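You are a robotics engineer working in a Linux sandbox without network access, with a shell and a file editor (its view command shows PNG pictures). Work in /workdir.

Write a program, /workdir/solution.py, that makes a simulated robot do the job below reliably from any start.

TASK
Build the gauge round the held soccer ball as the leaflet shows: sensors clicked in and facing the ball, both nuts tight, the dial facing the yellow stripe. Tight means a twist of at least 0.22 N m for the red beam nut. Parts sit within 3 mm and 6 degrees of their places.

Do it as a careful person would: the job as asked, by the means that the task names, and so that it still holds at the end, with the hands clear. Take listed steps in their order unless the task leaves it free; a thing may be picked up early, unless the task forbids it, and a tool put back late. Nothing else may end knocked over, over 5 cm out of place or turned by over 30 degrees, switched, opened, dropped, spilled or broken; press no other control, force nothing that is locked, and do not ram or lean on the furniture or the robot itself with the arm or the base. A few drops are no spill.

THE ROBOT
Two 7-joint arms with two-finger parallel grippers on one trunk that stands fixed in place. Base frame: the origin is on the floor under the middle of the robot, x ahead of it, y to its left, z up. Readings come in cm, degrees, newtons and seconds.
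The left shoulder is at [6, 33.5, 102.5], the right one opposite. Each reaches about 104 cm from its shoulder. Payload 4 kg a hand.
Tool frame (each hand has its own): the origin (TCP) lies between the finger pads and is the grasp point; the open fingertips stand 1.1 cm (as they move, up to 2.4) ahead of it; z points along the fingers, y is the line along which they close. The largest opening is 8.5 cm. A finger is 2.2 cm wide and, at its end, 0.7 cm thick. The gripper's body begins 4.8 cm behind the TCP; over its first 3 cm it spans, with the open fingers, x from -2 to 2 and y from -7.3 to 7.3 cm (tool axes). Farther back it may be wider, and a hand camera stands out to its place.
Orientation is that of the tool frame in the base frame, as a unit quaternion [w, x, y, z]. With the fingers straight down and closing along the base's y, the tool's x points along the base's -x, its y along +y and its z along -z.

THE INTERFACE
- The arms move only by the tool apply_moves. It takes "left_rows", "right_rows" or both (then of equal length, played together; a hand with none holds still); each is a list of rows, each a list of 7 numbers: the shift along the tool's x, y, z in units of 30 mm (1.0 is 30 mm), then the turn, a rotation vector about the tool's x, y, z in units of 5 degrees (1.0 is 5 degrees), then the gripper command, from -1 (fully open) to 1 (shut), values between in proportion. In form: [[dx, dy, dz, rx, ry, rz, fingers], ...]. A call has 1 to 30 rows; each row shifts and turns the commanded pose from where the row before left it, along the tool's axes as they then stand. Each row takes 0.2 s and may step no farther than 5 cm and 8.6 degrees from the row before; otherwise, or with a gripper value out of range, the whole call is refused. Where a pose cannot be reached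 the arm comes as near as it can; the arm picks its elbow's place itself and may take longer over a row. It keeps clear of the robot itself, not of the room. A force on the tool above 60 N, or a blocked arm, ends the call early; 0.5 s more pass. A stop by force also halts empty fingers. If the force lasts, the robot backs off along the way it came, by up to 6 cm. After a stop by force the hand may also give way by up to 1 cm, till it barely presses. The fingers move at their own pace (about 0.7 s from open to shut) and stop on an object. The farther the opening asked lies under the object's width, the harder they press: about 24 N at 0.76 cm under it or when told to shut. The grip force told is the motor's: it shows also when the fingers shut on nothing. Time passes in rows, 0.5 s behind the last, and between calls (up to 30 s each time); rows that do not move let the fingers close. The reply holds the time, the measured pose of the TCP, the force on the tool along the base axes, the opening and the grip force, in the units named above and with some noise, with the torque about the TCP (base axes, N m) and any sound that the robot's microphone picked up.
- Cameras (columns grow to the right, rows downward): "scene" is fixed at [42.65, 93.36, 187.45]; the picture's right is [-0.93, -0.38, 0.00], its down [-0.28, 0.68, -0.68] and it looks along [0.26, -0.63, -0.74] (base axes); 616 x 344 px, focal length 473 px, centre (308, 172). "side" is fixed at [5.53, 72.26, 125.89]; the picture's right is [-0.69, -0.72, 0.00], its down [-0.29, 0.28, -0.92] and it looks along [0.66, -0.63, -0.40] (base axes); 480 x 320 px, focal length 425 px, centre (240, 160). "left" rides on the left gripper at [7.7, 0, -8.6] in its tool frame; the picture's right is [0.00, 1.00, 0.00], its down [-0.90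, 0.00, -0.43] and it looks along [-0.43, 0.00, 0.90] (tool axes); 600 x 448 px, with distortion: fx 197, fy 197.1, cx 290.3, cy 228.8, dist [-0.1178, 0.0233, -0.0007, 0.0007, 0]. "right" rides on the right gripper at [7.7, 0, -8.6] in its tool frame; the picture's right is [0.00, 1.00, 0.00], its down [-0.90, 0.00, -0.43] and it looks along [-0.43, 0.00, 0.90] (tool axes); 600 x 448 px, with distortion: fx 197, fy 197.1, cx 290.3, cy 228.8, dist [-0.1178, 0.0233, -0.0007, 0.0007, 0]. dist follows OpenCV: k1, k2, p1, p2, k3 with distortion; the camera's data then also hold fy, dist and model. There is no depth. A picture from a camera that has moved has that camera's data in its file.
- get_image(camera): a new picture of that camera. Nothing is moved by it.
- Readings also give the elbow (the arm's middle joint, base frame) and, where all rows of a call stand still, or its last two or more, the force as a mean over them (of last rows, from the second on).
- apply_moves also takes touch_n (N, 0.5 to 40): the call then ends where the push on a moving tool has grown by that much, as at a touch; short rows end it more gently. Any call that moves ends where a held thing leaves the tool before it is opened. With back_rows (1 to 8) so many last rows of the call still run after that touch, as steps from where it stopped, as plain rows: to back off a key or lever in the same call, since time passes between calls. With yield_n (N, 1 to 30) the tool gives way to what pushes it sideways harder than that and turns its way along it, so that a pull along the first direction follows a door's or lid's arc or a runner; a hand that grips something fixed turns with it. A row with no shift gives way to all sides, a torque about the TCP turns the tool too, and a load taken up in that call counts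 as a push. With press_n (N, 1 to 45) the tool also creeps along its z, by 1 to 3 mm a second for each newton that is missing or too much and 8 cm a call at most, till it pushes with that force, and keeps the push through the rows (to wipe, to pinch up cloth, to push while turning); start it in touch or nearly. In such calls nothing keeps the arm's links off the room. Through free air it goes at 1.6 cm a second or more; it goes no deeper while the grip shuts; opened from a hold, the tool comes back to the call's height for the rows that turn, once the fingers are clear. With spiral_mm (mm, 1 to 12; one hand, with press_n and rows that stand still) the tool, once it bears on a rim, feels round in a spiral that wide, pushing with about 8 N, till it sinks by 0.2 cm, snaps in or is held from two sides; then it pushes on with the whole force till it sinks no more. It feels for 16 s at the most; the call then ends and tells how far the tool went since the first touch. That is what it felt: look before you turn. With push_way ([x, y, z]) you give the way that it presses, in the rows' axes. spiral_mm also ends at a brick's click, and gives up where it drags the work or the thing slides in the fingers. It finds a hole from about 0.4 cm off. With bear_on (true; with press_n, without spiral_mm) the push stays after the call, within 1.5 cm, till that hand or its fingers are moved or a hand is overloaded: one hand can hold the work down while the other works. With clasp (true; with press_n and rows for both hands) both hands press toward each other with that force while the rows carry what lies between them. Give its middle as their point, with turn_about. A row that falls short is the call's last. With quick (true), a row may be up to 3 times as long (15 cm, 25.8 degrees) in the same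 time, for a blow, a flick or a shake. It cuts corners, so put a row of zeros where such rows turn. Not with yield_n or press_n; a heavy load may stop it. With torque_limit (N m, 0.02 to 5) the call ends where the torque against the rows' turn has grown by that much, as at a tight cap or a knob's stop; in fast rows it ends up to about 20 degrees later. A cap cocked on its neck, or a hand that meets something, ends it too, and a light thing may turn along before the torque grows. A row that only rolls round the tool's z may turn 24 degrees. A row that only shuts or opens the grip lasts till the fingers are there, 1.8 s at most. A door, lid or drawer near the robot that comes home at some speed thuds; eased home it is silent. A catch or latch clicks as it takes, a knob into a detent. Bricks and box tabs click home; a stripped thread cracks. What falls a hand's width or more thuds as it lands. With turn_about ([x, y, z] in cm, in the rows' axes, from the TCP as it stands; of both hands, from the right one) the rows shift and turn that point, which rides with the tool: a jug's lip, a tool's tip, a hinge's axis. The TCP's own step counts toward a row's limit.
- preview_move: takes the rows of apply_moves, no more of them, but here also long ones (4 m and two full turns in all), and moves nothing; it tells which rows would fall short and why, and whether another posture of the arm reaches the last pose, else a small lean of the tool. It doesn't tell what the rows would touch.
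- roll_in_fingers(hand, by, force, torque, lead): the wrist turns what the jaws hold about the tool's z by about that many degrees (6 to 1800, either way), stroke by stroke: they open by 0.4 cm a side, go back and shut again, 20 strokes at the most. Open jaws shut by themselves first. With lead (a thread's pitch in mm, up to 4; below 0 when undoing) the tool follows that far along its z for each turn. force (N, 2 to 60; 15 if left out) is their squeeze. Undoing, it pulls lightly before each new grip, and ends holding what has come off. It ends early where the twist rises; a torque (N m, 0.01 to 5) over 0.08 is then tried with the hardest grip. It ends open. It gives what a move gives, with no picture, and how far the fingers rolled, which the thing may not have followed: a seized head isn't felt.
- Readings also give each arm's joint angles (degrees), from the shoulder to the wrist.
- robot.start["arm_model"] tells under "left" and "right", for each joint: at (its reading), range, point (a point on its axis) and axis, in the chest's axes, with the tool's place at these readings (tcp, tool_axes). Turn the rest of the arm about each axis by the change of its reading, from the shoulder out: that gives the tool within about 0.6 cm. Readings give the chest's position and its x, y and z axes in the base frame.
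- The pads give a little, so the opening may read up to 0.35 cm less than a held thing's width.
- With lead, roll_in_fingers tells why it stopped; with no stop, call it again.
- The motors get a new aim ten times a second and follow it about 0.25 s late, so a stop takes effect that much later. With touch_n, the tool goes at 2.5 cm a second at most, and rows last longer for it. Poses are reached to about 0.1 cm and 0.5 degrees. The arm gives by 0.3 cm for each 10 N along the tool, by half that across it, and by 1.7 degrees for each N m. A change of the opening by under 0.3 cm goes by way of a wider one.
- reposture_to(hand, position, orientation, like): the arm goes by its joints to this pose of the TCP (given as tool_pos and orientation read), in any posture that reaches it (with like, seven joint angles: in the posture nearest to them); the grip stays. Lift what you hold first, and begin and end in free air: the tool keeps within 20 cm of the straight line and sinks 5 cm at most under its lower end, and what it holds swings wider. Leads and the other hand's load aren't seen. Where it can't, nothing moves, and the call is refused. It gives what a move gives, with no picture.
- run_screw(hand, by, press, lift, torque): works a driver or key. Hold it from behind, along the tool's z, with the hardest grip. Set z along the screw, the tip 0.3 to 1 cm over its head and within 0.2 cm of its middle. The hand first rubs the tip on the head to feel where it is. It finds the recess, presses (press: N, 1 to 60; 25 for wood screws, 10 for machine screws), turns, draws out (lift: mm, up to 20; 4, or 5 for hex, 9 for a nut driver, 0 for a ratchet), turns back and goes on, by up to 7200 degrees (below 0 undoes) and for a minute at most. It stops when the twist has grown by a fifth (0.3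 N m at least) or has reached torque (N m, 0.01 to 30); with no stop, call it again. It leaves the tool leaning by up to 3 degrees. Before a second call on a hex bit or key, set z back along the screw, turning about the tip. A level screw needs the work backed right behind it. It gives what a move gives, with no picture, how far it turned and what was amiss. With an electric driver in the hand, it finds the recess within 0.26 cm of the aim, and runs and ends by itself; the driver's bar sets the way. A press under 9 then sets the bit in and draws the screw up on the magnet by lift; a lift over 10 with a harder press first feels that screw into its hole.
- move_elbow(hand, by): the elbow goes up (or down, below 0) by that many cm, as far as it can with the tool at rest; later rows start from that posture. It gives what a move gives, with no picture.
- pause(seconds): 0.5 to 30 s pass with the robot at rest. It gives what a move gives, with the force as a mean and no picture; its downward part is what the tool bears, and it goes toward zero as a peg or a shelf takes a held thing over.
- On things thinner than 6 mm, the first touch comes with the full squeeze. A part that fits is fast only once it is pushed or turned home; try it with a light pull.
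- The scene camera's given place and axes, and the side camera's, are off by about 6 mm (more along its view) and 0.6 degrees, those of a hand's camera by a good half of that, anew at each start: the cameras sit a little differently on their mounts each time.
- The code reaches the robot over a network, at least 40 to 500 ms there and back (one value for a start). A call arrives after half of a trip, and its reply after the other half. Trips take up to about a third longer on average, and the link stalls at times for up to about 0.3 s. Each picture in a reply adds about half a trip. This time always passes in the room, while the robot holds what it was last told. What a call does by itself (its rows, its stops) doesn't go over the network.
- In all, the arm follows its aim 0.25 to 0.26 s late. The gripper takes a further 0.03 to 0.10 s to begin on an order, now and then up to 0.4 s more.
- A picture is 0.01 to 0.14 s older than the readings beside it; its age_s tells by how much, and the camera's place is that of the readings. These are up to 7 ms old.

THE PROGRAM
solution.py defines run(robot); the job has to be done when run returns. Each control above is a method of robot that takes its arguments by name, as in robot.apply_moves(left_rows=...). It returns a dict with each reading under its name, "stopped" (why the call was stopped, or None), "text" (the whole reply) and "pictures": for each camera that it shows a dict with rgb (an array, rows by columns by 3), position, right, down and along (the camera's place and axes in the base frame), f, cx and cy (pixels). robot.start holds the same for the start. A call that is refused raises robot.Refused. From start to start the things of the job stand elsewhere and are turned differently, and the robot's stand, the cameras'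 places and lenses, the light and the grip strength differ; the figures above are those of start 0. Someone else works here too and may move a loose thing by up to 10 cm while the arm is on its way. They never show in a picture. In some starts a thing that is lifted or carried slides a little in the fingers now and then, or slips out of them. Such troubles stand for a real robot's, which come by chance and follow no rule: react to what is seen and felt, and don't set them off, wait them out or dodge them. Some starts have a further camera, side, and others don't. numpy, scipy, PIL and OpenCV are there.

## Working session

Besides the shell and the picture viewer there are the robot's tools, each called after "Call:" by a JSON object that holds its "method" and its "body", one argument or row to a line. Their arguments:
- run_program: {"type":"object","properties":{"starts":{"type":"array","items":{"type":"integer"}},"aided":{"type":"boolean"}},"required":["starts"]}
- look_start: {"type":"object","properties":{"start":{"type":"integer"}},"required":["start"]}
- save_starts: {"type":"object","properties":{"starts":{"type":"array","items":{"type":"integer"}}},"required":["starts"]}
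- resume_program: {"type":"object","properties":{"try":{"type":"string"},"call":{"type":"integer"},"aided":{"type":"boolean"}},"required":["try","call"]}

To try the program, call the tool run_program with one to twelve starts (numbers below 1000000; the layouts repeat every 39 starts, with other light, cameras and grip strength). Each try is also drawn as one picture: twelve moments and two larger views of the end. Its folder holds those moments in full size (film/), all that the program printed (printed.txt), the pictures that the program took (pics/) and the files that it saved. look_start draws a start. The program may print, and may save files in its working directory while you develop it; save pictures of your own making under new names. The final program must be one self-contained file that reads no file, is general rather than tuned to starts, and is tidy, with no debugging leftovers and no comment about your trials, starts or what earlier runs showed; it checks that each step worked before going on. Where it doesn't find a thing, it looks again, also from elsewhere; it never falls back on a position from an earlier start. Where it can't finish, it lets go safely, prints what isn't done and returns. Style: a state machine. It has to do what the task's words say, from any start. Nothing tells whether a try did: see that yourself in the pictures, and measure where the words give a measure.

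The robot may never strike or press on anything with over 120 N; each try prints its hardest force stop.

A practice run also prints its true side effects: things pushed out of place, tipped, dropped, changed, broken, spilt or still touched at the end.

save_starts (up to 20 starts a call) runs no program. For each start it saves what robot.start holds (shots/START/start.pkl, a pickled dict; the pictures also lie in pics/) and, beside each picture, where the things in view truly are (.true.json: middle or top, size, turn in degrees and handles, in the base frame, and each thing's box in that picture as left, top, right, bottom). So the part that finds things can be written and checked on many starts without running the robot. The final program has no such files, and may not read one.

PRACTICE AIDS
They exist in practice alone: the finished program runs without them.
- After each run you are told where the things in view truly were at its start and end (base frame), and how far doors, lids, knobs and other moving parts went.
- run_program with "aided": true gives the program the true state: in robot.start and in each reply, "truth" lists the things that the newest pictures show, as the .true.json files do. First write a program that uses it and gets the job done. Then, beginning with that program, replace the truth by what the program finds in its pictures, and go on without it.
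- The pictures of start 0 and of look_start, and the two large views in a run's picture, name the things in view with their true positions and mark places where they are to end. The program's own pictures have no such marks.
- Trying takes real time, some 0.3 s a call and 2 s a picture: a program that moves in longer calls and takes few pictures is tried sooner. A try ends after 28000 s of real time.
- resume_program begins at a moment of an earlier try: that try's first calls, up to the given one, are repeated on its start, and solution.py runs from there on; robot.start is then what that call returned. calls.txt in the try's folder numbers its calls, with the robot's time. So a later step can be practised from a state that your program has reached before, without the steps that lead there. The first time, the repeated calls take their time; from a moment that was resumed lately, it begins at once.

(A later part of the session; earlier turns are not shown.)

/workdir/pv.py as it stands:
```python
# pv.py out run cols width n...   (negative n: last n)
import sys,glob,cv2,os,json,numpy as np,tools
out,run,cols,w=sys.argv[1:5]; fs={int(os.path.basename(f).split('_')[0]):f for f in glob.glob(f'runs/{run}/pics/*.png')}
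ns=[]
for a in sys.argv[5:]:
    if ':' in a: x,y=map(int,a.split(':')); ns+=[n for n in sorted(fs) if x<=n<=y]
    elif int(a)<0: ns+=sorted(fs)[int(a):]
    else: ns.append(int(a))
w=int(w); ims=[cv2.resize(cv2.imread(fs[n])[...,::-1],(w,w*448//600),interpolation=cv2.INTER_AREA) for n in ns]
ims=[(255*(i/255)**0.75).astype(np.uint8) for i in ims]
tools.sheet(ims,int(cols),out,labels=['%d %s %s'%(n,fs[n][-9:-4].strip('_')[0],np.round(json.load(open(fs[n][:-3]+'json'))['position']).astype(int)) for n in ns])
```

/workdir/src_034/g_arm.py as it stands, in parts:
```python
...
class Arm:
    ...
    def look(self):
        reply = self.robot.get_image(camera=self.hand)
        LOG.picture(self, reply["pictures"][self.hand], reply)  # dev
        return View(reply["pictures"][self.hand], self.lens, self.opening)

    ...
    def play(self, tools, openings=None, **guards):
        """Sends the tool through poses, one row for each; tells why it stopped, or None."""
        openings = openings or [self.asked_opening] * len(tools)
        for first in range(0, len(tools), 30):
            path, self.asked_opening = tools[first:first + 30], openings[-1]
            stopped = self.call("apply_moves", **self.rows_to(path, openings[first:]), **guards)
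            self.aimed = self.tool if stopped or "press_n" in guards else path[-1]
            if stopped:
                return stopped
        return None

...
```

View /workdir/o.png

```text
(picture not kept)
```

```bash
cd /workdir && cat src/f_finding.py
```

```text
# --------------------------------------------------------------------------- finding things

CELL = 0.5
CHART = np.stack(np.meshgrid(np.arange(BENCH_FRONT, BENCH_BACK + 10, CELL), np.arange(BENCH_RIGHT, BENCH_LEFT, CELL),
                             indexing="ij"), -1)


def on_bench(points, margin=0.0):
    x, y = points[..., 0], points[..., 1]
    return (x > BENCH_FRONT + margin) & (x < BENCH_BACK + 10) & (y > BENCH_RIGHT + margin) & (y < BENCH_LEFT - margin)


def wood_tint(views):
    """The bench's colour in one camera: the warmer half of what lies where the bench is."""
    samples = []
    for view in views:
        rows, columns = (index[::40] for index in np.nonzero(view.open_pixels()))
        samples.append(view.tints()[rows, columns][on_bench(view.on_level(np.c_[columns, rows], BENCH_TOP), 2)])
    samples = np.concatenate(samples)
    warmth = samples[:, 1] + samples[:, 2]
    return np.median(samples[warmth > np.median(warmth)], 0)


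def tint_at(views, colour, points):
    """The mean likeness to a colour of what the views show at some points."""
    values = [read_pixels(view.likeness(colour), view.project(points)[0][None])[0, view.in_plain_sight(points)]
              for view in views]
    return np.concatenate(values + [[0.0]]).mean()


def find_stripe(views):
    """The base's rough pose from its yellow stripe, or None."""
    top = BENCH_TOP + PLATE_THICKNESS
    points = np.concatenate([view.on_level(np.argwhere(view.likeness("yellow") * view.open_pixels() > 0.5)[:, ::-1], top)
                             for view in views if (view.likeness("yellow") > 0.5).any()] + [np.zeros((0, 3))])
    points = np.unique(np.round(points[on_bench(points), :2] * 4), axis=0) / 4
    if len(points) < 60:
        return None
    pairs = points[DICE.integers(len(points), size=(300, 2))]
    across = unit(pairs[:, 0] - pairs[:, 1])[:, ::-1] * [1, -1]
    near = np.abs(((points - pairs[:, :1]) * across[:, None]).sum(2)) < 0.7
    points = points[near[(near.sum(1) * across.any(1)).argmax()]]
    way = np.linalg.svd(points - points.mean(0), full_matrices=False)[2][0]
    places = np.sort((points - points.mean(0)) @ way)
    start = places[(np.searchsorted(places, places + 40.5) - np.arange(len(places))).argmax()]
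    end = places[places < start + 40.5][-1]
    if end - start < 37:
        return None
    middle = shift(*(points.mean(0) + way * (start + end) / 2), top) @ turn(z=math.degrees(math.atan2(way[1], way[0])))
    plate = np.array([[-3.5, y, 0] for y in (-21, -14, -12, 12, 14, 21)])
    return max((middle @ turn(z=side) @ shift(5.5) for side in (90, -90)),
               key=lambda pose: tint_at(views, "grey", carry(pose, plate)))


def calibrate(views, base):
    """The base's exact pose, or None. Each lens learns how it really sits on its gripper.

    The base's edges give a first fit; the cameras' own open fingers then sharpen it.
    """
    place, ball = Freedom(np.zeros(6), np.zeros(3)).mover(base), carry(base, BALL_HEIGHT * UP)
    lenses = list(dict.fromkeys(view.lens for view in views))
    spread = np.array([1, 1, 0.05, 0.02, 0.02, 2] + [0.4, 0.4, 0.4, 0.5, 0.5, 0.5] * len(lenses))
    plates, pads = [], []
    for i, lens in enumerate(lenses, 1):
        def mount(values, i=i, given=lens.given):
            return given @ nudge(values[6 * i:6 * i + 6])
        plates.append([Sighting(view, BASE, place, ball=ball, mount=mount) for view in views if view.lens is lens])
        pads.append([PadSighting(view, mount) for view in views if view.lens is lens])
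    values = np.zeros(len(spread))
    for _ in range(6):
        values = Fit(sum(plates, []), spread, values, (8, 7, 6, 5, 4, 3, 2, 2)).values
        values = Fit(sum(plates + pads, []), spread, values, (6, 5, 4, 3, 2, 2, 1.5)).values
        supports = [np.concatenate([sighting.hits(values) for sighting in group]).mean() for group in plates + pads]
        LOG("calib", values, np.array(supports), six(place(values)))  # dev
        if min(supports[:len(lenses)]) > 0.65 and min(supports[len(lenses):]) > 0.8:
            for lens, group in zip(lenses, pads):
                lens.mount = group[0].mount(values)
            Lens.gripper_mask.cache_clear()
            return place(values)
        values = values + DICE.normal(0, spread / 5)
    return None


def resemblance(view, shown, kind, poses, reach):
    """For each pose, summed over its edges in sight: how well they show, and their number.

    An edge counts for its contrast, a silhouette also for the part's colour ending there.
    reach is in pixels to either side.
    """
    shape, some, eye = kind.shape, kind.coarse, view.camera[:3, 3]
    eyes = np.einsum("nij,ni->nj", poses[:, :3, :3], eye - poses[:, :3, 3])
    toward = unit(eyes[:, None] - shape.points[some])
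    a, b = (toward * shape.normals_a[some]).sum(2), (toward * shape.normals_b[some]).sum(2)
    pose, edge = np.nonzero((a * b < 0) | ((np.minimum(a, b) > 0.2) & (shape.kinds[some] == Shape.OUTLINE)))
    silhouette, sample = (a * b < 0)[pose, edge], some[edge]
    out = np.cross(shape.tangents[sample], toward[pose, edge])
    out *= np.sign((out * (shape.normals_a + shape.normals_b)[sample]).sum(1) + 1e-9)[:, None]
    to_camera = (inverse(view.camera) @ poses)[pose]
    points = np.einsum("nij,nj->ni", to_camera[:, :3, :3], shape.points[sample]) + to_camera[:, :3, 3]
    pixels, inside = view.lens.project(points)
    step = reach * unit(view.lens.project(points + 0.05 * np.einsum("nij,nj->ni", to_camera[:, :3, :3], out))[0] - pixels)

    def read(image, side):
        columns, rows = np.clip(np.round(pixels + side * step), 0, view.lens.size - 1).astype(int).T
        return image[rows, columns]

    likeness = view.likeness(kind.colour)
    weight = inside * read(shown, 1) * read(shown, -1)
    contrast = ramp(np.linalg.norm(read(view.smooth, 1) - read(view.smooth, -1), axis=1), 8, 40)
    colour = read(likeness, -1) - 0.7 * read(likeness, 1)
    merit = np.where(silhouette, 0.3 * contrast + 0.7 * colour, contrast * 0.8)
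    sums, counts = np.bincount(pose, weight * merit, len(poses)), np.bincount(pose, weight, len(poses))
    pixels, inside = view.project(carry(poses, shape.telltales[:, :3]))
    columns, rows = np.moveaxis(np.clip(np.round(pixels), 0, view.lens.size - 1).astype(int), -1, 0)
    weight = 3 * inside * shown[rows, columns]
    return sums + (weight * (0.3 + (likeness[rows, columns] - 0.5) * shape.telltales[:, 3])).sum(1), counts + weight.sum(1)


def jostle(poses, pivot, frame, spread):
    """Each pose moved by chance along the frame's axes and turned about its pivot."""
    steps = DICE.normal(size=(len(poses), 6)) * spread
    turns = Rotation.from_rotvec(steps[:, 3:] @ frame[:3, :3].T, degrees=True).as_matrix()
    pivots, moved = carry(poses, pivot[None])[:, 0], poses.copy()
    moved[:, :3, :3] = turns @ poses[:, :3, :3]
    moved[:, :3, 3] = pivots + steps[:, :3] @ frame[:3, :3].T - moved[:, :3, :3] @ pivot
    return moved


class Freedom:
    """How far a part's pose may be off, along and about a frame's axes, round a pivot in the part."""

    def __init__(self, spread, pivot, frame=np.eye(4)):
        self.spread, self.pivot, self.frame = np.array(spread, float), np.asarray(pivot, float), frame

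    def mover(self, pose):
        at = self.frame.copy()
        at[:3, 3] = carry(pose, self.pivot)
        rest = inverse(at) @ pose
        return lambda values: at @ nudge(values[:6]) @ rest

    def spreads_between(self, pose, other):
        """How far apart two poses are, counted in spreads, by the widest gap."""
        at = moved_to(self.frame, carry(pose, self.pivot))
        step = inverse(at) @ other @ inverse(pose) @ at
        return (np.abs(np.r_[step[:3, 3], rotation_vector(step)]) / (self.spread + [0.1, 0.1, 0.1, 1, 1, 1])).max()


def lying(kind, pose=None):
    """The freedom of a part that rests on something level. An upright round part keeps its turn."""
    keeps_turn = pose is not None and len(kind.alike) > 4 and abs(pose[2, 2]) > 0.95
    return Freedom([0.7, 0.7, 0.02, 0.1, 0.1, 0.01 if keeps_turn else min(20, 90 / kind.size)], kind.middle)


def propped(kind, pose, scale=1.0):
    """The freedom of a part that may also lean, or lie higher or lower."""
    lean_by = min(8, 40 / kind.size)
    return Freedom(np.array([0.4, 0.4, 0.4, lean_by, lean_by, lying(kind, pose).spread[5] / 2]) * scale, kind.middle)


def seated(kind):
    """The freedom of a part that its seat guides."""
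    lean_by = min(2, 25 / kind.size)
    return Freedom([0.2, 0.2, 0.4, lean_by, lean_by, min(lying(kind, AS_BUILT).spread[5], 2)], kind.middle)


def gripped(kind, tool, held, scale=1.0):
    """The freedom of a part that may have slid between the pads. The dial may also roll on them."""
    aside, roll = (0.1, 2) if kind is DIAL else (0.03, 0.3)
    return Freedom([0.3 * scale, aside, 0.3 * scale, roll, 3 * scale, roll], inverse(held)[:3, 3], tool)


class Match:
    """A part's pose that fits some views, and how sure it is."""

    def __init__(self, pose, fit, score):
        self.pose, self.score = pose, score
        self.support, self.count, self.samples = fit.support, fit.count, fit.samples
        self.merit = (self.support + score) / 2

    @property
    def sure(self):
        return self.count >= 25 and self.support > 0.4 and self.merit > 0.5

    @property
    def likely(self):
        """Enough for a part that is where it was thought to be."""
        return self.sure or (self.count >= 12 and self.support > 0.65)

    @property
    def refuted(self):
        return self.samples >= 40 and self.merit < 0.28


class Search:
    """Looks for one kind of part in some views; boxes and the ball are known things in them."""

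    def __init__(self, views, kind, boxes, ball):
        self.views, self.kind, self.ball = views, kind, ball
        self.blockers = Solids(boxes) if boxes else None
        self.shown = [view.open_pixels() for view in views]

    def scores(self, poses, reach):
        totals, spots = np.zeros((2, len(poses))), carry(poses, self.kind.spots)
        for view, shown in zip(self.views, self.shown):
            pixels, inside = view.project(spots)
            columns, rows = np.moveaxis(np.clip(pixels, 0, view.lens.size - 1).astype(int), -1, 0)
            seen = (inside * shown[rows, columns]).any(1)
            if seen.any():
                totals[:, seen] += resemblance(view, shown, self.kind, poses[seen], reach)
        return totals[0] / (totals[1] + 8)

    def chart(self, height):
        """The bench from above: how well the views agree on the part's colour at a height."""
        points = np.c_[CHART.reshape(-1, 2), np.full(CHART.size // 2, height)]
        sums, counts = np.zeros((2, len(points)))
        for view, shown in zip(self.views, self.shown):
            pixels, inside = view.project(points)
            columns, rows = np.round(pixels[inside]).astype(int).T
            sums[inside] += shown[rows, columns] * view.likeness(self.kind.colour)[rows, columns]
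            counts[inside] += shown[rows, columns]
        return (sums / (counts + 0.1)).reshape(CHART.shape[:2]).astype(np.float32)

    def proposals(self, rest):
        """Poses of one rest whose footprint covers the colour on the chart, with none round it."""
        kind, poses, merits = self.kind, [], []
        chart, half = self.chart(carry(rest, kind.middle)[2]), int((kind.size / 2 + 3) / CELL)
        for spin in spins(2 if kind.long else 15):
            inside = np.zeros((2 * half + 1,) * 2, np.float32)
            for (x, y, _), radius in zip(carry(spin @ rest, kind.balls[:, :3]) / CELL + half, kind.balls[:, 3] / CELL):
                cv2.circle(inside, (round(y), round(x)), round(radius - 0.3), 1, -1)
            ring = cv2.dilate(inside, np.ones((11, 11))) - cv2.dilate(inside, np.ones((7, 7)))
            cover = cv2.filter2D(chart, -1, inside / inside.sum() - 0.7 * ring / ring.sum(), borderType=cv2.BORDER_CONSTANT)
            rows, columns = np.nonzero((cover > 0.15) & (cover >= cv2.dilate(cover, np.ones((5, 5)))))
            poses += [shift(*place) @ spin @ rest for place in CHART[rows, columns]]
            merits += list(cover[rows, columns])
        return [poses[i] for i in np.argsort(merits)[::-1][:300]]

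    def breed(self, poses, freedom, families=6):
        """Improves the best few unlike poses by random changes, from coarse to fine."""
        scores, heads = self.scores(poses, 4), []
        middles = carry(poses, self.kind.middle[None])[:, 0]
        while len(heads) < families and scores.max(initial=0) > 0.15:
            best = scores.argmax()
            heads.append(poses[best])
            turned = np.abs(poses[:, :3, :3] - poses[best, :3, :3]).max((1, 2)) > 0.5
            away = np.abs((middles - middles[best]) @ poses[best, :3, :3])
            scores[(away < np.maximum(self.kind.extent / 2, 1.5)).all(1) & (~turned | self.kind.long)] = 0
        heads = np.reshape(heads, (-1, 4, 4))
        for scale, reach in ((1, 4), (0.7, 3), (0.4, 3), (0.25, 2), (0.12, 1.5)):
            if len(heads):
                young = jostle(np.repeat(heads, 60, 0), freedom.pivot, freedom.frame, freedom.spread * scale)
                young[::60] = heads
                heads = young[self.scores(young, reach).reshape(-1, 60).argmax(1) + 60 * np.arange(len(heads))]
        return heads

    def fit(self, pose, freedom, reaches=(3, 2, 2)):
        place = freedom.mover(pose)
        fit = Fit([Sighting(view, self.kind.shape, place, self.blockers, self.ball) for view in self.views],
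                  freedom.spread, reaches=reaches)
        pose = place(fit.values)
        return Match(pose, fit, self.scores(pose[None], 2)[0])

    def near(self, pose, freedom):
        """The part where it is thought to be, or as far from there as its freedom lets it be."""
        def worth(match):
            return match.merit - 0.025 * min(freedom.spreads_between(pose, match.pose), 3) ** 2

        match = self.fit(pose, freedom, (4, 3, 2, 2))
        if match.count < 25 or match.support < 0.85:
            tries = jostle(np.tile(pose, (500, 1, 1)), freedom.pivot, freedom.frame, freedom.spread)
            bred = self.breed(tries, Freedom(freedom.spread / 2, freedom.pivot, freedom.frame), 2)
            others = [self.fit(other, freedom) for other in (*bred, *tries[np.argsort(-self.scores(tries, 3))[:4]])]
            match = max([match] + [other for other in others if other.support > match.support - 0.08
                                   and worth(other) > worth(match) + 0.03], key=worth)
        if self.facing(match.pose) < -1:
            match = self.fit(self.kind.turned_round(match.pose), freedom)
        return self.fit(self.rolled(match.pose, resting=False), freedom) if self.kind is DIAL else match

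    def leave_out(self, boxes):
        """Keeps the search off the pixels that show the ball, the next table or some known things."""
        self.shown = [view.open_pixels([*boxes, NEXT_TABLE], self.ball) for view in self.views]

    def matches(self, poses, rests):
        """The best few matches that grow out of some rough poses, which stand for so many ways to rest."""
        freedom = lying(self.kind)
        heads = self.breed(np.reshape(poses, (-1, 4, 4)), freedom, 4 + 2 * rests)
        heads = heads[on_bench(carry(heads, self.kind.middle[None])[:, 0], 1.5)]
        scores = self.scores(heads, 2)
        rivals = [heads[i] for i in np.argsort(-scores)[:3 + rests // 3] if scores[i] > scores.max() - 0.2]
        matches = [self.fit(pose, freedom) for rival in rivals for pose in self.variants(rival)]
        if self.kind is BUSH and rests > 1 and matches:      # it is so small that its rests look much alike
            place = rivals[0] @ inverse(BUSH.laid(rivals[0]))
            matches += [self.fit(place @ spin @ rest, freedom, (4, 3, 2, 2)) for spin in spins(20) for rest in BUSH.rests]
        return matches

    def variants(self, pose):
        """Settles what a fit leaves open: which way a part faces, and where a long part's ends may be."""
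        pose = self.fit(pose, lying(self.kind)).pose
        if self.kind is DIAL and lean(pose) > 45:
            pose = self.rolled(pose, resting=True)
        if self.kind is CARRIER:        # its square sleeve fits four ways
            poses = pose @ spins(90)
            pose = poses[self.scores(poses, 2).argmax()]
        if self.kind is DIAL or abs(self.facing(pose)) > 1:
            return [pose if self.facing(pose) >= 0 else self.kind.turned_round(pose)]
        middle, way = shift(*carry(pose, self.kind.middle)), pose[:3, self.kind.extent.argmax()]
        poses = np.array([shift(*way * slide) @ middle @ spin @ inverse(middle) @ pose for spin in spins(180)
                          for slide in (np.arange(-8, 8, 0.2) if self.kind.long else [0])])
        pose = poses[self.scores(poses, 2).argmax()]
        return [shift(*way * slide) @ pose for slide in ((-0.6, 0, 0.6) if self.kind.long else [0])]

    def rolled(self, dial, resting):
        """The dial turned in its round case, so that its red pointer, its knob and its stem lie where they show.

        A resting dial keeps its stem's slope. Another turns far only for its pointer, and not for views of its rim.
        """
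        rolls = np.arange(-180, 180, 0.5)
        poses = dial @ shift(z=DIAL_MIDDLE) @ np.array([turn(x=roll) for roll in rolls]) @ shift(z=-DIAL_MIDDLE)
        case, (pointer, rods) = Solids(placed(dial, DIAL.shape.boxes[:1])), np.zeros((2, len(poses)))

        def across(view, point, radius, normal):
            """For each pose, the colours on a line across a rod and to either side, and whether they are in sight."""
            offsets = np.array([[-radius - 0.25], [-radius / 2], [0], [radius / 2], [radius + 0.25]])
            points = carry(poses, np.array([point])) + offsets * unit(np.cross(poses[:, :3, 2], normal))[:, None]
            flat = points.reshape(-1, 3)
            seen = view.in_plain_sight(flat, self.blockers, self.ball) & ~case.hide(flat, view.camera[:3, 3], 0.0)
            return np.log(read_pixels(view.smooth, view.project(points)[0]) + 20), seen.reshape(len(poses), -1).all(1)

        for view in self.views:
            toward = unit(view.camera[:3, 3] - carry(dial, DIAL_MIDDLE * UP))
            if resting or abs(toward @ dial[:3, 0]) > 0.25:
                for z in np.arange(0.6, 2, 0.2):
                    colours, seen = across(view, (-1.05, 0, DIAL_MIDDLE + z), 0.06, dial[:3, 0])
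                    pointer += seen * (colours @ [1, -0.5, -0.5] @ [-0.5, 1 / 3, 1 / 3, 1 / 3, -0.5])
                for z, radius in DIAL_RODS:
                    colours, seen = across(view, (0, 0, z), radius, toward)
                    unlike = np.linalg.norm(colours[:, :, None] - colours[:, None, ::4], axis=3)
                    rods += seen * np.clip(unlike[:, 1:4].min(2).mean(1) - 0.3 * unlike[:, 0, 1], 0, 0.5)
        DEV.roll = pointer, rods  # dev
        allowed = np.abs(poses[:, 2, 2] - dial[2, 2]) < 0.05 if resting else (np.abs(rolls) <= 30) | (pointer.max() > 0.4)
        scores = (3 * np.maximum(pointer, 0) + rods) * allowed
        return poses[np.convolve(scores, np.hanning(11), "same").argmax()] if scores.max() > 0.6 else dial

    def facing(self, pose):
        """Over 1 where a part plainly faces the way that its pose has it, under -1 where it faces back."""
        shows = {DIAL: self.face_shows, SENSOR: self.arrow_shows, NUT: self.collar_shows, CARRIER: self.socket_shows}
        return sum(shows[self.kind](view, pose) for view in self.views) if self.kind in shows else 0.0

    def light_on_rings(self, view, frame, radii):
        """The log brightness round some rings in a frame's x-y plane, wherever all of them are in sight."""
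        rings = carry(frame, np.array([[*point, 0] for radius in radii for point in circle(radius, sides=24)]))
        seen = view.in_plain_sight(rings, self.blockers, self.ball).reshape(len(radii), -1).all(0)
        return np.log(read_pixels(view.smooth, view.project(rings)[0][None])[0].sum(1) + 10).reshape(len(radii), -1)[:, seen]

    def collar_shows(self, view, nut):
        """Compares the side of the nut that is in view with its plain top or its collar, which has a shadow round it."""
        eye = carry(inverse(nut), view.camera[:3, 3])
        radii = COLLAR_RADIUS + np.array([-0.12, 0.12, 0.23, 0.47])
        light = self.light_on_rings(view, nut @ shift(z=NUT_HEIGHT * (eye[2] > 0)), radii)
        if light.shape[1] < 8 or np.linalg.norm(eye) > 25 or abs(unit(eye)[2]) < 0.8:
            return 0.0
        step = np.median(light[0] - light[1]) - np.median(light[2] - light[3])
        return np.sign(eye[2]) * (0.05 - step) / 0.03

    def socket_shows(self, view, carrier):
        """Compares the side of the carrier's arm that is in view with its top, which has the dark socket, or its underside."""
        eye = carry(inverse(carrier @ shift(SENSOR_REACH, 0, CARRIER_HEIGHT / 2)), view.camera[:3, 3])
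        light = self.light_on_rings(view, carrier @ shift(SENSOR_REACH, 0, CARRIER_HEIGHT * (eye[2] > 0)), (0.3, 1.05))
        if light.shape[1] < 16 or np.linalg.norm(eye) > 50 or abs(unit(eye)[2]) < 0.35:
            return 0.0
        return np.sign(eye[2]) * min((np.median(light[1]) - light[0].min() - 0.25) / 0.1, 2.5)

    def face_shows(self, view, dial):
        """Compares the side of the dial that is in view with its white face or its dark back."""
        slant = unit(carry(inverse(dial), view.camera[:3, 3]) - DIAL_MIDDLE * UP)[0]
        points = carry(dial, np.array([[np.sign(slant), y, DIAL_MIDDLE + z] for y, z in circle(1.4, sides=12)]))
        white = read_pixels(view.likeness("pale"), view.project(points)[0][None])[0] - 0.4
        return -slant * ramp(abs(slant), 0.1, 0.3) * white[view.in_plain_sight(points, self.blockers, self.ball)].sum()

    def arrow_shows(self, view, sensor):
        """Compares the top of the sensor with its white arrow, pointing either way."""
        x, y = (grid.ravel() for grid in np.meshgrid(np.linspace(-1, 1, 21), np.linspace(-0.7, 0.7, 15)))
        points = carry(sensor, np.c_[x, y, np.full(len(x), SENSOR_HEIGHT + 0.05)])
        seen = view.in_plain_sight(points, self.blockers, self.ball)
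        if seen.mean() < 0.6 or unit(view.camera[:3, 3] - points[0]) @ sensor[:3, 2] < 0.25:
            return 0.0
        light = read_pixels(view.smooth[..., 1], view.project(points[seen])[0][None])[0]
        slides = np.array(list(itertools.product(np.arange(-0.4, 0.41, 0.1), np.arange(-0.3, 0.31, 0.1))))
        fits = []
        for sign in (1, -1):
            ahead, aside = sign * x[seen] - slides[:, :1], np.abs(y[seen] - slides[:, 1:])
            arrow = ramp(np.minimum(ahead + 0.42, 0.37 * (1.15 - ahead) - 0.93 * aside), -0.12, 0.12)
            fits.append((unit(arrow - arrow.mean(1, keepdims=True)) @ unit(light - light.mean())).max())
        return 20 * (fits[0] - fits[1]) * ramp(max(fits), 0.6, 0.8)
```

```bash
cd /workdir && cat src/e_grips.py
```

```text
# --------------------------------------------------------------------------- ways to hold a part

def patch(x0, x1, z0, z1):
    """Sample points on the face that a pad may press on."""
    xs, zs = (np.linspace(a + 0.1, b - 0.1, max(4, round((b - a) / 0.2))) for a, b in ((x0, x1), (z0, z1)))
    return np.array(list(itertools.product(xs, zs)))


def bargains(costs, drawbacks):
    """Those choices that are clearly cheaper than all with a smaller drawback."""
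    chosen, least = set(), np.inf
    for i in np.lexsort((costs, np.round(drawbacks / 0.08))):
        if costs[i] < least - 0.07:
            chosen.add(i)
            least = costs[i]
    return chosen


def grips_across(frame, width, face, step=10):
    """Tool poses that close along the frame's y on a face in its x-z plane, each with a cost.

    A grip is the cheaper the wider its contact and the nearer that lies to the face's middle.
    Dearer ones are kept where they reach less far in or less far down.
    """
    middle, size = face.mean(0), np.ptp(face, axis=0) / 2 + 0.1
    depths, offsets = np.array(list(itertools.product(np.geomspace(0.7, 3.7, 16), np.arange(-1.6, 1.7, 0.2)))).T
    grips = []
    for angle in range(0, 360, step):
        axes = turn(y=angle)
        side, ahead = ((face - middle) @ axes[::2, :3:2][:2]).T
        tips = ahead.min() + depths
        touched = (np.abs(side - offsets[:, None]) < 1.0) & (ahead < tips[:, None] - 0.15)
        share = touched / np.maximum(touched.sum(1, keepdims=True), 1)
        centre = share @ face
        spread = np.sqrt(np.maximum(share @ (face ** 2).sum(1) - (centre ** 2).sum(1), 1e-3))
        costs = 0.8 / spread + np.abs(centre - middle) / size @ [1.2, 0.2] + 0.1 * np.abs(offsets)
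        costs[costs > 3.2] = np.inf
        drop = -tips * axes[2, 2] - offsets * axes[2, 0]
        for i in bargains(costs, depths) | bargains(costs, drop):
            tool = frame @ shift(middle[0], 0, middle[1]) @ axes @ shift(offsets[i], 0, tips[i] - fingertip(width))
            grips += [(tool @ flip, width, costs[i]) for flip in spins(180)]
    return grips


def blindness(tools):
    """The cost of grips from which the camera sees the dial's back or only its rim, and so less of how its stem points."""
    slant = unit(carry(tools, HAND_CAMERA)[:, 0] - DIAL_MIDDLE * UP)[:, 0]
    return 5 * ramp(np.abs(slant), 0.6, 0.3) + 1.5 * (slant > 0)


class Kind:
    """What there is to know about one sort of part.

    alike are the poses that map it onto itself, and rests those in which it can lie on a bench at
    height 0. Over its seat it is first held at the height hover; rim and home are those of the
    seat's Site, and narrow are grips for a cramped seat.
    """

    def __init__(self, name, shape, colour, faces, alike, rests, hover, rim, home=0.35, narrow=()):
        self.name, self.shape, self.colour, self.narrow = name, shape, colour, narrow
        self.hover, self.rim, self.home = hover, rim, home
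        self.coarse = np.random.default_rng(0).permutation(len(shape.points))[:160]
        self.spots = shape.points[self.coarse[:6]]
        self.extent = np.ptp(shape.points, axis=0)
        self.size = np.linalg.norm(self.extent)
        self.long = self.size > 20
        self.alike = np.array(alike)
        self.balls = shape.balls()
        self.middle = np.average(self.balls[:, :3], 0, self.balls[:, 3] ** 3)
        self.faces = faces
        self.rests = [self.laid(rest) for rest in rests]

    def turned_round(self, pose):
        """The pose in which the part fills nearly the same room, but faces the other way."""
        return pose @ (shift(z=self.extent[2]) @ ON_HEAD if self in (NUT, CARRIER) else turn(z=180))

    def angle(self, pose, other):
        """The least turn that makes the part look the same at two poses."""
        traces = ((pose @ self.alike)[:, :3, :3] * other[:3, :3]).sum((1, 2))
        return math.degrees(math.acos(np.clip((traces.max() - 1) / 2, -1, 1)))

    def laid(self, pose):
        """The pose moved so that the part's middle is over the origin and it touches height 0."""
        lowest = min((pose @ frame)[2, 3] - sum(self.extents(pose @ frame, half, is_round))
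                     for frame, half, is_round in self.shape.boxes)
        return shift(*-carry(pose, self.middle)[:2], -lowest) @ pose

    @staticmethod
    def extents(pose, half, is_round):
        drop = np.abs(pose[2, :3]) * half
        return (math.hypot(*drop[:2]), drop[2]) if is_round else drop

    def usable(self, grips):
        """The tool poses in the part's axes, the widths and the costs of those grips that the part is not in the way of."""
        tools, widths, costs = (np.array(column) for column in zip(*grips))
        itself, clear = Room(self.shape.boxes, []), np.zeros(len(grips), bool)
        for width in set(widths):
            clear[widths == width] = itself.tool_gaps(tools[widths == width], gripper_balls(width + 1)) > 0.25
        return tools[clear], widths[clear], costs[clear]

    def grips(self):
        tools, widths, costs = self.usable([*self.narrow] + [grip for face in self.faces for grip in grips_across(*face)])
        return tools, widths, costs + blindness(tools) * (self is DIAL)

    def over_bench(self, pose):
        """Which of the grips keep the hand over the bench's top with the part at a pose."""
        tools, widths, _ = self.grips
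        heights = (pose @ self.alike)[:, 2] @ tools
        return np.array([(rows[:, :3] @ balls[:3] + rows[:, 3:] - balls[3]).min(1).max() > BENCH_TOP + LEAST_GAP
                         for rows, balls in zip(heights, (gripper_balls(width).T for width in widths))])

    def as_it_lies(self, pose):
        """A stand-in for the part at a pose, with grips from all round that need not meet its faces squarely."""
        grips = []
        for slide, spin in itertools.product((-7, 0, 7) if self.long else [0], spins(15)[:12]):
            spot = self.middle + slide * np.eye(3)[self.extent.argmax()]
            frame = inverse(pose) @ moved_to(spin, carry(pose, spot))
            points = carry(inverse(frame), self.shape.points)
            points = points[np.linalg.norm(points, axis=1) < (4 if self.long else np.inf)]
            low, high = points.min(0), points.max(0)
            width, face = round(high[1] - low[1], 1), patch(-0.6, 0.6, low[2], high[2])
            if width < WIDEST - 1.2:
                grips += [(tool, width, cost + width / 2 + abs(slide) / 7)
                          for tool, _, cost in grips_across(frame @ shift(y=(low[1] + high[1]) / 2), width, face)
                          if (pose @ tool)[2, 2] < 0.2]
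        twin = copy.copy(self)
        twin.alike, twin.grips = np.eye(4)[None], self.usable(grips)
        return twin


AS_BUILT, ON_SIDE, ON_BACK, ON_FRONT, ON_HEAD = np.eye(4), turn(x=90), turn(y=-90), turn(y=90), turn(x=180)
ACROSS_X, ACROSS_Y = turn(z=90), np.eye(4)

# By an upper corner, which keeps the knuckles clear of the ball and the post.
CORNER_GRIPS = [(turn(z=side) @ shift(-0.9, 0, SENSOR_HEIGHT) @ aim(0, pitch, camera_up)
                 @ shift(offset if camera_up else -offset, 0, 1.3 - fingertip(2.4)), 2.4, 1.2 - offset)
                for side in (90, -90) for pitch, offset in ((40, 0), (35, -0.15), (30, -0.3), (25, -0.45))
                for camera_up in (True, False)]

SPACER_RIM = POST_LENGTH - SOCKET_HEIGHT
CARRIER_RIM = SPACER_RIM - SPACER_HEIGHT
DIAL_RIM = POST_LENGTH + BEAM_THICKNESS + FLANGE_HEIGHT - BALL_HEIGHT - BALL_RADIUS     # when its tip reaches the ball

POST = Kind("post", post_shape(), "grey", [(ACROSS_Y, 3.0, patch(-1.5, 1.5, z - 2, z + 2)) for z in (12, 14)],
            spins(90), [ON_SIDE], SOCKET_HEIGHT + 3, SOCKET_HEIGHT, 1.0)
SPACER = Kind("spacer", spacer_shape(), "blue", [(ACROSS_Y, 4.0, patch(-2, 2, 0, 6))],
              spins(90), [AS_BUILT, ON_SIDE], SPACER_RIM + STUD_LENGTH + 2.5, SPACER_RIM)
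CARRIER = Kind("carrier", carrier_shape(), "orange",
               [(ACROSS_Y, 4.4, patch(-2.2, 2.2, 0, 2.6)), (shift(z=1.3) @ ON_SIDE, 2.6, patch(1.6, 4.4, -1.4, 1.4), 30),
                (shift(1.8) @ ACROSS_X, 7.96, patch(-1.4, 1.4, 0, 2.6), 15)],
               [AS_BUILT], [AS_BUILT, ON_BACK, ON_HEAD, ON_SIDE, ON_SIDE @ ON_HEAD],
               CARRIER_RIM + STUD_LENGTH + 2.5, CARRIER_RIM)
SENSOR = Kind("sensor", sensor_shape(), "black",
              [(ACROSS_X, 2.4, patch(-0.9, 0.9, 0, 3.2)), (ACROSS_Y, 1.8, patch(-1.2, 1.2, 0, 3.2))],
              [AS_BUILT], [ON_SIDE, ON_SIDE @ turn(z=180), AS_BUILT, ON_HEAD, ON_BACK, ON_FRONT],
              PEG_LENGTH + 0.45, PEG_LENGTH, 0.8, CORNER_GRIPS)
BEAM = Kind("beam", beam_shape(), "grey", [(ACROSS_Y, 3.0, patch(-2, 2, 0, 1.6), 5)],
            spins(180), [AS_BUILT, ON_SIDE], STUD_LENGTH + 1.0, STUD_LENGTH, 0.5)
NUT = Kind("nut", nut_shape(), "red", [(ACROSS_Y, 3.4, patch(-0.5, 0.5, 0.2, NUT_HEIGHT))],
           spins(15), [AS_BUILT, ON_SIDE, ON_HEAD], STUD_LENGTH - BEAM_THICKNESS + 1.5, STUD_LENGTH - BEAM_THICKNESS, 1.05)
BUSH = Kind("bush", bush_shape(), "yellow", [(ACROSS_Y, 2.6, patch(-0.5, 0.5, -0.3, 0.7))],
            spins(15), [AS_BUILT, ON_SIDE, ON_HEAD, turn(x=70)], BUSH_SHANK + 1.5, BUSH_SHANK, 0.8)
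DIAL = Kind("dial", dial_shape(), "black or white",
            [(ACROSS_Y, 5.6, patch(-1, 1, DIAL_MIDDLE - 2, DIAL_MIDDLE + 0.2)),
             (ACROSS_X, 2.0, patch(-1.8, 1.8, DIAL_MIDDLE - 1.8, DIAL_MIDDLE + 1.8))],
            [AS_BUILT], [ON_BACK, ON_FRONT, turn(x=73)], DIAL_RIM + 1.5, DIAL_RIM, 0.6)
LEAFLET = Kind("leaflet", leaflet_shape(), "grey", [], [AS_BUILT], [], 0, 0)


# --------------------------------------------------------------------------- planning a move

STAND_OFF = 8.0         # how far the open hand stands back from a part
LEAST_GAP = 0.1
SLACKS = (0.9, 0.5, 0.2)


def straight_up(height):
    return np.array([[0, 0, height]], float)


class Site:
    """Poses at which a part may be taken or left. lead are the shifts by which it gets free of them.

    On its way down the part can bear on a rim at the height rim, and is in once it is under the
    height home. stroke is how far the hand must be able to turn it clockwise there. At a cramped
    site only the part's narrow grips will do, and they go with less than the usual clearance.
    """

    def __init__(self, poses, lead, room, rim=0.0, home=0.35, stroke=0, cramped=False):
        self.poses, self.lead, self.room = np.reshape(poses, (-1, 4, 4)), lead, room
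        self.rim, self.home, self.stroke, self.cramped = rim, home, stroke, cramped

    def but(self, **changes):
        return Site(**{**vars(self), **changes})


class Stance:
    """How one arm holds a part at a site, and how its hand comes and goes.

    The open hand moves between tool and back, the loaded one between tool and top.
    """

    def __init__(self, site, part, grip, opening, way, cost):
        self.site, self.part, self.grip, self.opening, self.cost = site, part, grip, opening, cost
        self.tool = part @ grip
        self.back = shift(*way * STAND_OFF) @ self.tool
        self.lead = [shift(*offset) @ self.tool for offset in site.lead]
        self.top = self.lead[-1]
        self.postures = None

    def path(self, loaded):
        """The tool's poses here, when the hand comes loaded or empty."""
        turned = [self.part @ turn(z=-angle) @ self.grip for angle in range(15, self.site.stroke + 1, 15)]
        return along([*self.lead[::-1], self.tool, *turned, *turned[::-1], self.tool, self.back] if loaded
                     else [self.back, self.tool, *self.lead], 4)

    def settle(self, chain, loaded):
        """Finds the postures in which the arm can arrive, easiest first; tells whether there are any."""
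        path = self.path(loaded)
        postures, strains = (value[0] for value in chain.rough_postures(path[:1]))
        fair = np.isfinite(strains)
        if fair.any():
            trail, worst = chain.trace(postures[fair], path, self.site.room, leaving=False)
            total = worst + strains[fair]
            order = np.argsort(total)[:np.isfinite(total).sum()]
            if len(order):
                self.postures, self.last_postures, self.strain = trail[0, order], trail[-1, order], worst[order[0]]
        return self.postures is not None


def tight(gaps):
    return np.where(gaps > LEAST_GAP, 1.2 * ramp(gaps, 0.8, 0) ** 2 + 0.2 * ramp(gaps, ROOMY, 0), np.inf)


class Options:
    """The cost of each wanted grip of a part, for each of its like poses, at one site with one arm."""

    def __init__(self, kind, site, chain, wanted=True, grips=None):
        self.kind, self.site = kind, site
        self.grips, widths, self.grip_costs = grips or kind.grips
        self.parts = (site.poses[:, None] @ kind.alike).reshape(-1, 4, 4)
        self.costs = np.full((len(self.grips), len(self.parts)), np.inf, np.float32)
        self.exits = {}     # for each grip and pose, how far the fingers open and which way the hand draws back
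        wanted = wanted & (np.arange(len(widths)) < (len(kind.narrow) if site.cramped else np.inf))
        for width in set(widths[wanted]):
            rows, columns = np.nonzero(np.outer(wanted & (widths == width), np.ones(len(self.parts), bool)))
            for first in range(0, len(rows), 3000):
                self.rate(rows[first:first + 3000], columns[first:first + 3000], width, chain)
        self.costs = np.max([np.roll(self.costs, steps, 1) for steps in range(site.stroke // 15 + 1)], 0)

    def rate(self, rows, columns, width, chain):
        room, lead, leeway = self.site.room, self.site.lead, 0.4 * self.site.cramped
        tools, costs = self.parts[columns] @ self.grips[rows], np.zeros(len(rows))

        def keep(more):
            nonlocal rows, columns, tools, costs
            fair = np.isfinite(more)
            rows, columns, tools, costs = rows[fair], columns[fair], tools[fair], (costs + more)[fair]
            return fair

        lower_finger = tools[:, 2, 3] + fingertip(width) * tools[:, 2, 2] - (width / 2 + 0.7) * np.abs(tools[:, 2, 1])
        keep(np.where(lower_finger > BENCH_TOP, 0, np.inf))
        keep(0.5 * ramp(tools[:, 2, 0], 0, -0.5))      # the camera sees less from under the hand
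        keep(self.site.stroke / 25 * np.hypot(*tools[:, :2, 2].T) ** 2)     # a leaning hand swings wide
        wrists = tools[:, :3, 3] - chain.hand * tools[:, :3, 2]
        reach = np.linalg.norm(wrists - chain.shoulder, axis=1)
        cramp = 1.5 * ramp(wrists[:, 0] - STAND_OFF * tools[:, 0, 2], 27, 17)       # the wrist comes near the trunk
        keep(np.where((reach < chain.upper + chain.fore) & (wrists[:, 2] > BENCH_TOP), cramp, np.inf))
        for offset in (lead[-1], np.zeros(3)):
            keep(chain.rough_postures(shift(*offset) @ tools)[1].min(1, initial=np.inf) / 2)
        shut, gaps = gripper_balls(width), np.full(len(tools), ROOMY)
        for moved in along([np.eye(4)] + [shift(*offset) for offset in lead], 2.5):
            gaps = np.minimum(gaps, room.tool_gaps(moved @ tools, shut) + leeway)
            gaps = gaps[keep(np.where(gaps > LEAST_GAP, 0, np.inf))]
        best, openings, ways = np.full(len(tools), np.inf), np.zeros(len(tools)), np.zeros((len(tools), 3))
        for slack, upward in itertools.product(SLACKS, (0, 1, 8)):
            opening, way = min(width + 2 * slack, WIDEST), unit(upward * UP - tools[:, :3, 2])
            reach = np.linalg.norm(tools[:, :3, 3] - chain.hand * tools[:, :3, 2] + STAND_OFF * way - chain.shoulder, axis=1)
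            penalty = 0.5 / (opening - width) + 0.03 * min(upward, 3) + ramp(reach - chain.upper - chain.fore, -5, 0)
            trying = np.flatnonzero(best > tight(gaps) + penalty)
            least = gaps[trying]
            for distance in (0, 1.2, 2.5, 4, 6, STAND_OFF):
                moved = tools[trying]
                moved[:, :3, 3] += distance * way[trying]
                least = np.minimum(least, room.tool_gaps(moved, gripper_balls(opening)) + leeway)
                better = tight(least) + penalty[trying] < best[trying]
                trying, least = trying[better], least[better]
            best[trying], openings[trying], ways[trying] = tight(least) + penalty[trying], opening, way[trying]
        self.costs[rows, columns] = costs + best
        self.exits.update(zip(zip(rows, columns), zip(openings, ways)))

    @property
    def least(self):
        return self.costs.min(1)

    def cheapest_grips(self, count=14):
        """The cheapest grips, at most two for each way of pointing the tool."""
        totals, wanted = self.grip_costs + self.least, np.zeros(len(self.grips), bool)
        for row in np.argsort(totals)[:np.isfinite(totals).sum()]:
            same = np.abs(self.grips[wanted, :3, :3] - self.grips[row, :3, :3]).max((1, 2)) < 0.01
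            wanted[row] = same.sum() < 2 and wanted.sum() < count
        return wanted

    def by_pose(self):
        """For each of the site's poses, the cost of each grip there."""
        return self.costs.reshape(len(self.grips), len(self.site.poses), -1).min(2).T

    def stances(self, row, most=3):
        for column in np.argsort(self.costs[row])[:most]:
            if np.isfinite(self.costs[row, column]):
                yield Stance(self.site, self.parts[column], self.grips[row], *self.exits[row, column],
                             float(self.costs[row, column]))


class Move:
    """One arm takes a part with one grip from one stance to another. In a loose grip the part may turn as the fingers close."""

    def __init__(self, arm, part, width, take, leave, cost, loose):
        self.arm, self.part, self.width, self.take, self.leave, self.cost = arm, part, width, take, leave, cost
        self.loose = loose
        self.rows = self.postures = self.strain = None

    @property
    def path(self):
        return [*self.take.path(False), *self.rows, *self.leave.path(True)]

    def resembles(self, other):
        distance, angle = apart(self.take.tool, other.take.tool)
        return self.arm is other.arm and distance < 1 and angle < 8

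    def price(self):
        """Finds the way between the stances and the postures to begin in, and adds the way's risk to the cost."""
        take, leave = self.take, self.leave
        balls = loaded_balls(self.width, self.part.kind, inverse(take.grip))
        for rows, strains in ways(self.arm.chain, take.site.room, balls, take.top, leave.top,
                                  take.last_postures, leave.path(True), loaded=True):
            strains = strains + 0.02 * np.arange(len(strains))
            if strains.min() < max(take.strain, leave.strain) + 1.0:
                order = np.argsort(strains)[:(strains < strains.min() + 0.5).sum()]
                self.rows, self.postures, self.strain = rows, take.postures[order], strains.min()
                return self.cost + 0.3 * drop_risk(rows[:, :3, 3], take.site.room.balls[0]).sum()
        return np.inf


def best_of(moves, rivals, tries=10):
    """Of the cheapest few moves for which there is a way, the one with the lowest price; None if there is none."""
    moves = sorted(moves, key=lambda move: move.cost)[:tries]
    passable = itertools.islice((move for move in moves if move.price < np.inf), rivals)
    return min(passable, key=lambda move: move.price, default=None)


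def loaded_balls(opening, kind, held):
    """The hand and the part in it as balls in tool axes."""
    return np.r_[gripper_balls(round(opening, 1)), np.c_[carry(held, kind.balls[:, :3]), kind.balls[:, 3]]]


def moves_between(arm, part, source, target, tries=14):
    """The cheapest moves between the Options at two sites."""
    grips, widths, grip_costs = source.kind.grips
    totals, moves = grip_costs + source.least + target.least, []
    for _ in range(tries):
        row = totals.argmin()
        if not np.isfinite(totals[row]) or len({id(move.take) for move in moves}) >= 4:
            break
        totals[np.abs(grips[:, :3, :3] - grips[row, :3, :3]).max((1, 2)) < 0.01] = np.inf
        takes = [stance for stance in source.stances(row) if stance.settle(arm.chain, False)]
        leaves = [stance for stance in target.stances(row) if takes and stance.settle(arm.chain, True)]
        for take, leave in itertools.product(takes, leaves):
            turning = apart(take.top, leave.top)[1]
            cost = grip_costs[row] + take.cost + leave.cost + (take.strain + leave.strain) / 2 + turning / 200
            moves.append(Move(arm, part, widths[row], take, leave, cost, source.kind is not part.kind))
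    return moves
```

```bash
cd /workdir && cat src/f_model.py; python3 pv.py o.png 034_start126 4 400 -16; tail -n +440 runs/034_start126/calls.txt | tr '\n' ';' | sed 's/apply_moves/m/g; s/get_image/IMG/g'
```

```text
# --------------------------------------------------------------------------- what is where

BLOCK_TOP = BENCH_TOP + BLOCK_HEIGHT
SEARCH_ORDER = (BEAM, POST, SPACER, CARRIER, NUT, BUSH, DIAL, SENSOR)      # what is found masks later searches


def in_block(pose):
    return lean(pose) < 15 and abs(pose[2, 3] - BLOCK_TOP) < 1


def is_platform(pose, half, is_round):
    """Whether a box is one that small parts may stand on, as the block and the plate are."""
    return half.prod() > 50 and lean(pose) < 5 and not is_round


class Part:
    """One of the gauge's parts; its pose is None while it is held or not known."""

    def __init__(self, kind):
        self.kind, self.pose, self.last_seen = kind, None, None
        self.level = True       # whether it rests flat on something level
        self.fast = False       # whether it has clicked in or been tightened
        self.built = False
        self.hole = None        # where it stood in the block
        self.views = []         # those that show it where it now is
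        self.doubted = []       # poses that it was thought to have, but that came to nothing

    @property
    def middle(self):
        return carry(self.pose, self.kind.middle)

    def freedom(self, pose):
        return lying(self.kind, pose) if self.level else propped(self.kind, pose, 0.5)

    def note_hole(self):
        if self.kind in (SENSOR, DIAL) and in_block(self.pose):
            self.hole = self.pose

    def belief(self, match):
        """How much a match counts. Parts are delivered upright; a pose counts less each time it comes to nothing."""
        middle = carry(match.pose, self.kind.middle)
        doubts = sum(np.linalg.norm(carry(pose, self.kind.middle) - middle) < 1 and self.kind.angle(pose, match.pose) < 19
                     for pose in self.doubted)
        return match.merit + 0.04 * match.pose[2, 2] - 0.08 * doubts

    def forget(self):
        self.doubted.append(self.pose)
        self.lose(self.middle)

    def lose(self, place):
        self.pose, self.last_seen, self.views = None, place, []


class Bench:
    """What is known of the things on the bench."""

    def __init__(self, kinds):
        self.parts = [Part(kind) for kind in sorted(kinds, key=SEARCH_ORDER.index)]
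        self.base = self.block = self.leaflet = None

    @property
    def ball(self):
        return carry(self.base, BALL_HEIGHT * UP)

    def things(self, without=None):
        """The boxes of all that is known on the bench."""
        known = [(self.base, BASE), (self.block, BLOCK), (self.leaflet, LEAFLET.shape)]
        known += [(part.pose, part.kind.shape) for part in self.parts if part is not without]
        return [solid for pose, shape in known if pose is not None for solid in placed(pose, shape.boxes)]

    def room(self, without=None, balls=()):
        """What there is to keep clear of; the middle of the bench while the ball is not found."""
        if self.base is None:
            return Room(FURNITURE + [box(BENCH_FRONT + 8, BENCH_BACK, -30, 10, BENCH_TOP, BENCH_TOP + 28)], balls)
        return Room(FURNITURE + self.things(without), [[*self.ball, BALL_RADIUS], *balls])

    def search(self, views, part):
        return Search(views, part.kind, self.things(part), self.ball)

    def find(self, part, views):
        """Looks for a part in some views: first as it is delivered, then however it may have come to lie."""
        kind, search = part.kind, self.search(views, part)
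        search.leave_out([solid for solid in self.things(part) if kind.long or not is_platform(*solid)])
        rests = [raised(rest, BENCH_TOP) for rest in kind.rests]
        if kind in (SENSOR, DIAL):
            rests.insert(0, shift(*-kind.middle[:2], BLOCK_TOP))
        matches = search.matches(search.proposals(rests[0]), 1) if part.last_seen is None else []
        match, part.level = max(matches, key=part.belief, default=None), True
        if not (match and match.sure):
            poses = [pose for rest in rests for pose in search.proposals(rest)] + self.on_platforms(search)
            match = max(search.matches(poses, 2 * len(rests)), key=part.belief, default=None)
            leaning = match and search.near(match.pose, propped(kind, match.pose, 2))
            DEV.found(part, match); DEV.found(part, leaning)  # dev
            if leaning and leaning.merit > match.merit + 0.08:
                match, part.level = leaning, False
        DEV.found(part, match)  # dev
        if match and match.sure:
            part.pose = match.pose
            part.note_hole()
            self.place_block()

    def on_platforms(self, search):
        """Rough poses in which the part of a search may rest on the plate or on the block."""
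        kind, poses = search.kind, []
        for frame, half, _ in [placed(pose, shape.boxes)[0] for pose, shape in ((self.base, BASE), (self.block, BLOCK))
                               if pose is not None]:
            poses += [pose for rest in kind.rests for pose in search.proposals(raised(rest, frame[2, 3] + half[2]))
                      if (np.abs(carry(inverse(frame) @ pose, kind.middle)) < half + kind.size / 4)[:2].all()]
        return poses

    def find_leaflet(self, views):
        """Looks for the leaflet at the back of the bench's left half, or near where it last stood."""
        if self.leaflet is None:
            middle, spans = shift(BENCH_BACK + 2, BENCH_LEFT / 2, BENCH_TOP), (9, 12, 4)
        else:
            middle, spans = self.leaflet, (3, 3, 2)
        poses = np.array([middle @ shift(x, y) @ turn(z=3 * yaw)
                          for x, y, yaw in itertools.product(*(range(-span, span + 1) for span in spans))])
        search = Search(views, LEAFLET, [], self.ball)
        match = search.fit(poses[search.scores(poses, 4).argmax()], lying(LEAFLET), (10, 8, 6, 5, 4, 3, 2, 2))
        LOG("leaflet", six(match.pose), match.support, match.count, match.score)  # dev
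        if match.sure and match.support > 0.7:
            self.leaflet = match.pose

    def place_block(self):
        """The block stands under the dial, and runs from there to the sensors."""
        standing = {part.kind: part.pose for part in self.parts if part.pose is not None and in_block(part.pose)}
        if DIAL in standing:
            end = standing[DIAL] @ turn(z=-90)
            if SENSOR in standing:
                x, y, _ = end[:3, 3] - standing[SENSOR][:3, 3]
                end = moved_to(turn(z=math.degrees(math.atan2(y, x))), end[:3, 3])
            self.block = end @ shift(-DIAL_HOLE)

    def review(self, view):
        """Forgets the loose parts that a view shows to be gone from their places; tells whether there are any."""
        near = [part for part in self.parts if part.pose is not None and not part.built
                and np.linalg.norm(part.middle - view.camera[:3, 3]) < 35]
        gone = [part for part in near if self.search([view], part).fit(part.pose, part.freedom(part.pose)).refuted]
        DEV.review(self, view, near)  # dev
        for part in gone:
            part.forget()
        return bool(gone)

    def free_places(self, part, kind, rest, clearance=1.5):
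        """Poses of one rest in which a part could be set down."""
        yaws = spins(30)[:max(1, 12 // len(kind.alike)) if rest[2, 2] > 0.99 else 12]
        spots = itertools.product((68, 74) if kind.long else (58, 62, 68, 75), range(-54, 40, 7))
        poses = np.array([shift(x, y, BENCH_TOP) @ yaw @ rest for x, y in spots for yaw in yaws])
        poses = poses[on_bench(carry(poses, kind.balls[:, :3]), 2).all(1)]
        return poses[Room(self.things(part), [*self.ball, BALL_RADIUS]).tool_gaps(poses, kind.balls) > clearance]
440 977.5 s m;441 979.4 s m;442 980.5 s move_elbow;443 981.9 s m;444 987.5 s reposture_to;445 987.8 s preview_move;446 990.9 s m;447 991.3 s IMG;448 995.8 s m;449 996.1 s IMG;450 997.9 s m;451 1003.4 s m;452 1005.2 s m;453 1005.6 s preview_move;454 1008.5 s m;455 1008.8 s IMG;456 1009.4 s preview_move;457 1011.3 s m;458 1011.7 s IMG;459 1028.9 s m;460 1029.3 s preview_move;461 1032.5 s m;462 1032.8 s IMG;463 1037.4 s m;464 1037.8 s IMG;465 1039.3 s m;466 1040.8 s m;467 1043.0 s m;468 1043.4 s IMG;469 1045.0 s m;470 1048.4 s m;471 1049.8 s m;472 1051.7 s m;473 1052.1 s IMG;474 1067.9 s m;475 1068.3 s preview_move;476 1070.9 s m;477 1071.3 s IMG;478 1075.8 s m;479 1076.2 s IMG;480 1077.5 s m;481 1078.9 s m;482 1080.5 s m;483 1080.9 s IMG;484 1081.5 s IMG;485 1082.9 s preview_move;486 1086.9 s m;487 1087.3 s IMG;488 1088.5 s m;489 1088.9 s IMG;490 1090.3 s preview_move;491 1096.5 s m;492 1098.2 s m;493 1098.6 s preview_move;494 1102.3 s m;495 1102.6 s IMG;496 1103.3 s preview_move;497 1105.2 s m;498 1105.6 s IMG;499 1124.4 s preview_move;500 1126.9 s m;501 1127.2 s IMG;502 1127.8 s preview_move;503 1129.5 s m;504 1129.8 s IMG;505 1146.4 s preview_move;506 1148.2 s m;507 1148.6 s IMG;508 1149.2 s preview_move;509 1151.6 s m;510 1152.0 s IMG;511 1169.8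 s preview_move;512 1172.3 s m;513 1172.6 s IMG;514 1173.2 s preview_move;515 1174.9 s m;516 1175.3 s IMG;517 1187.8 s preview_move;518 1190.6 s m;
```

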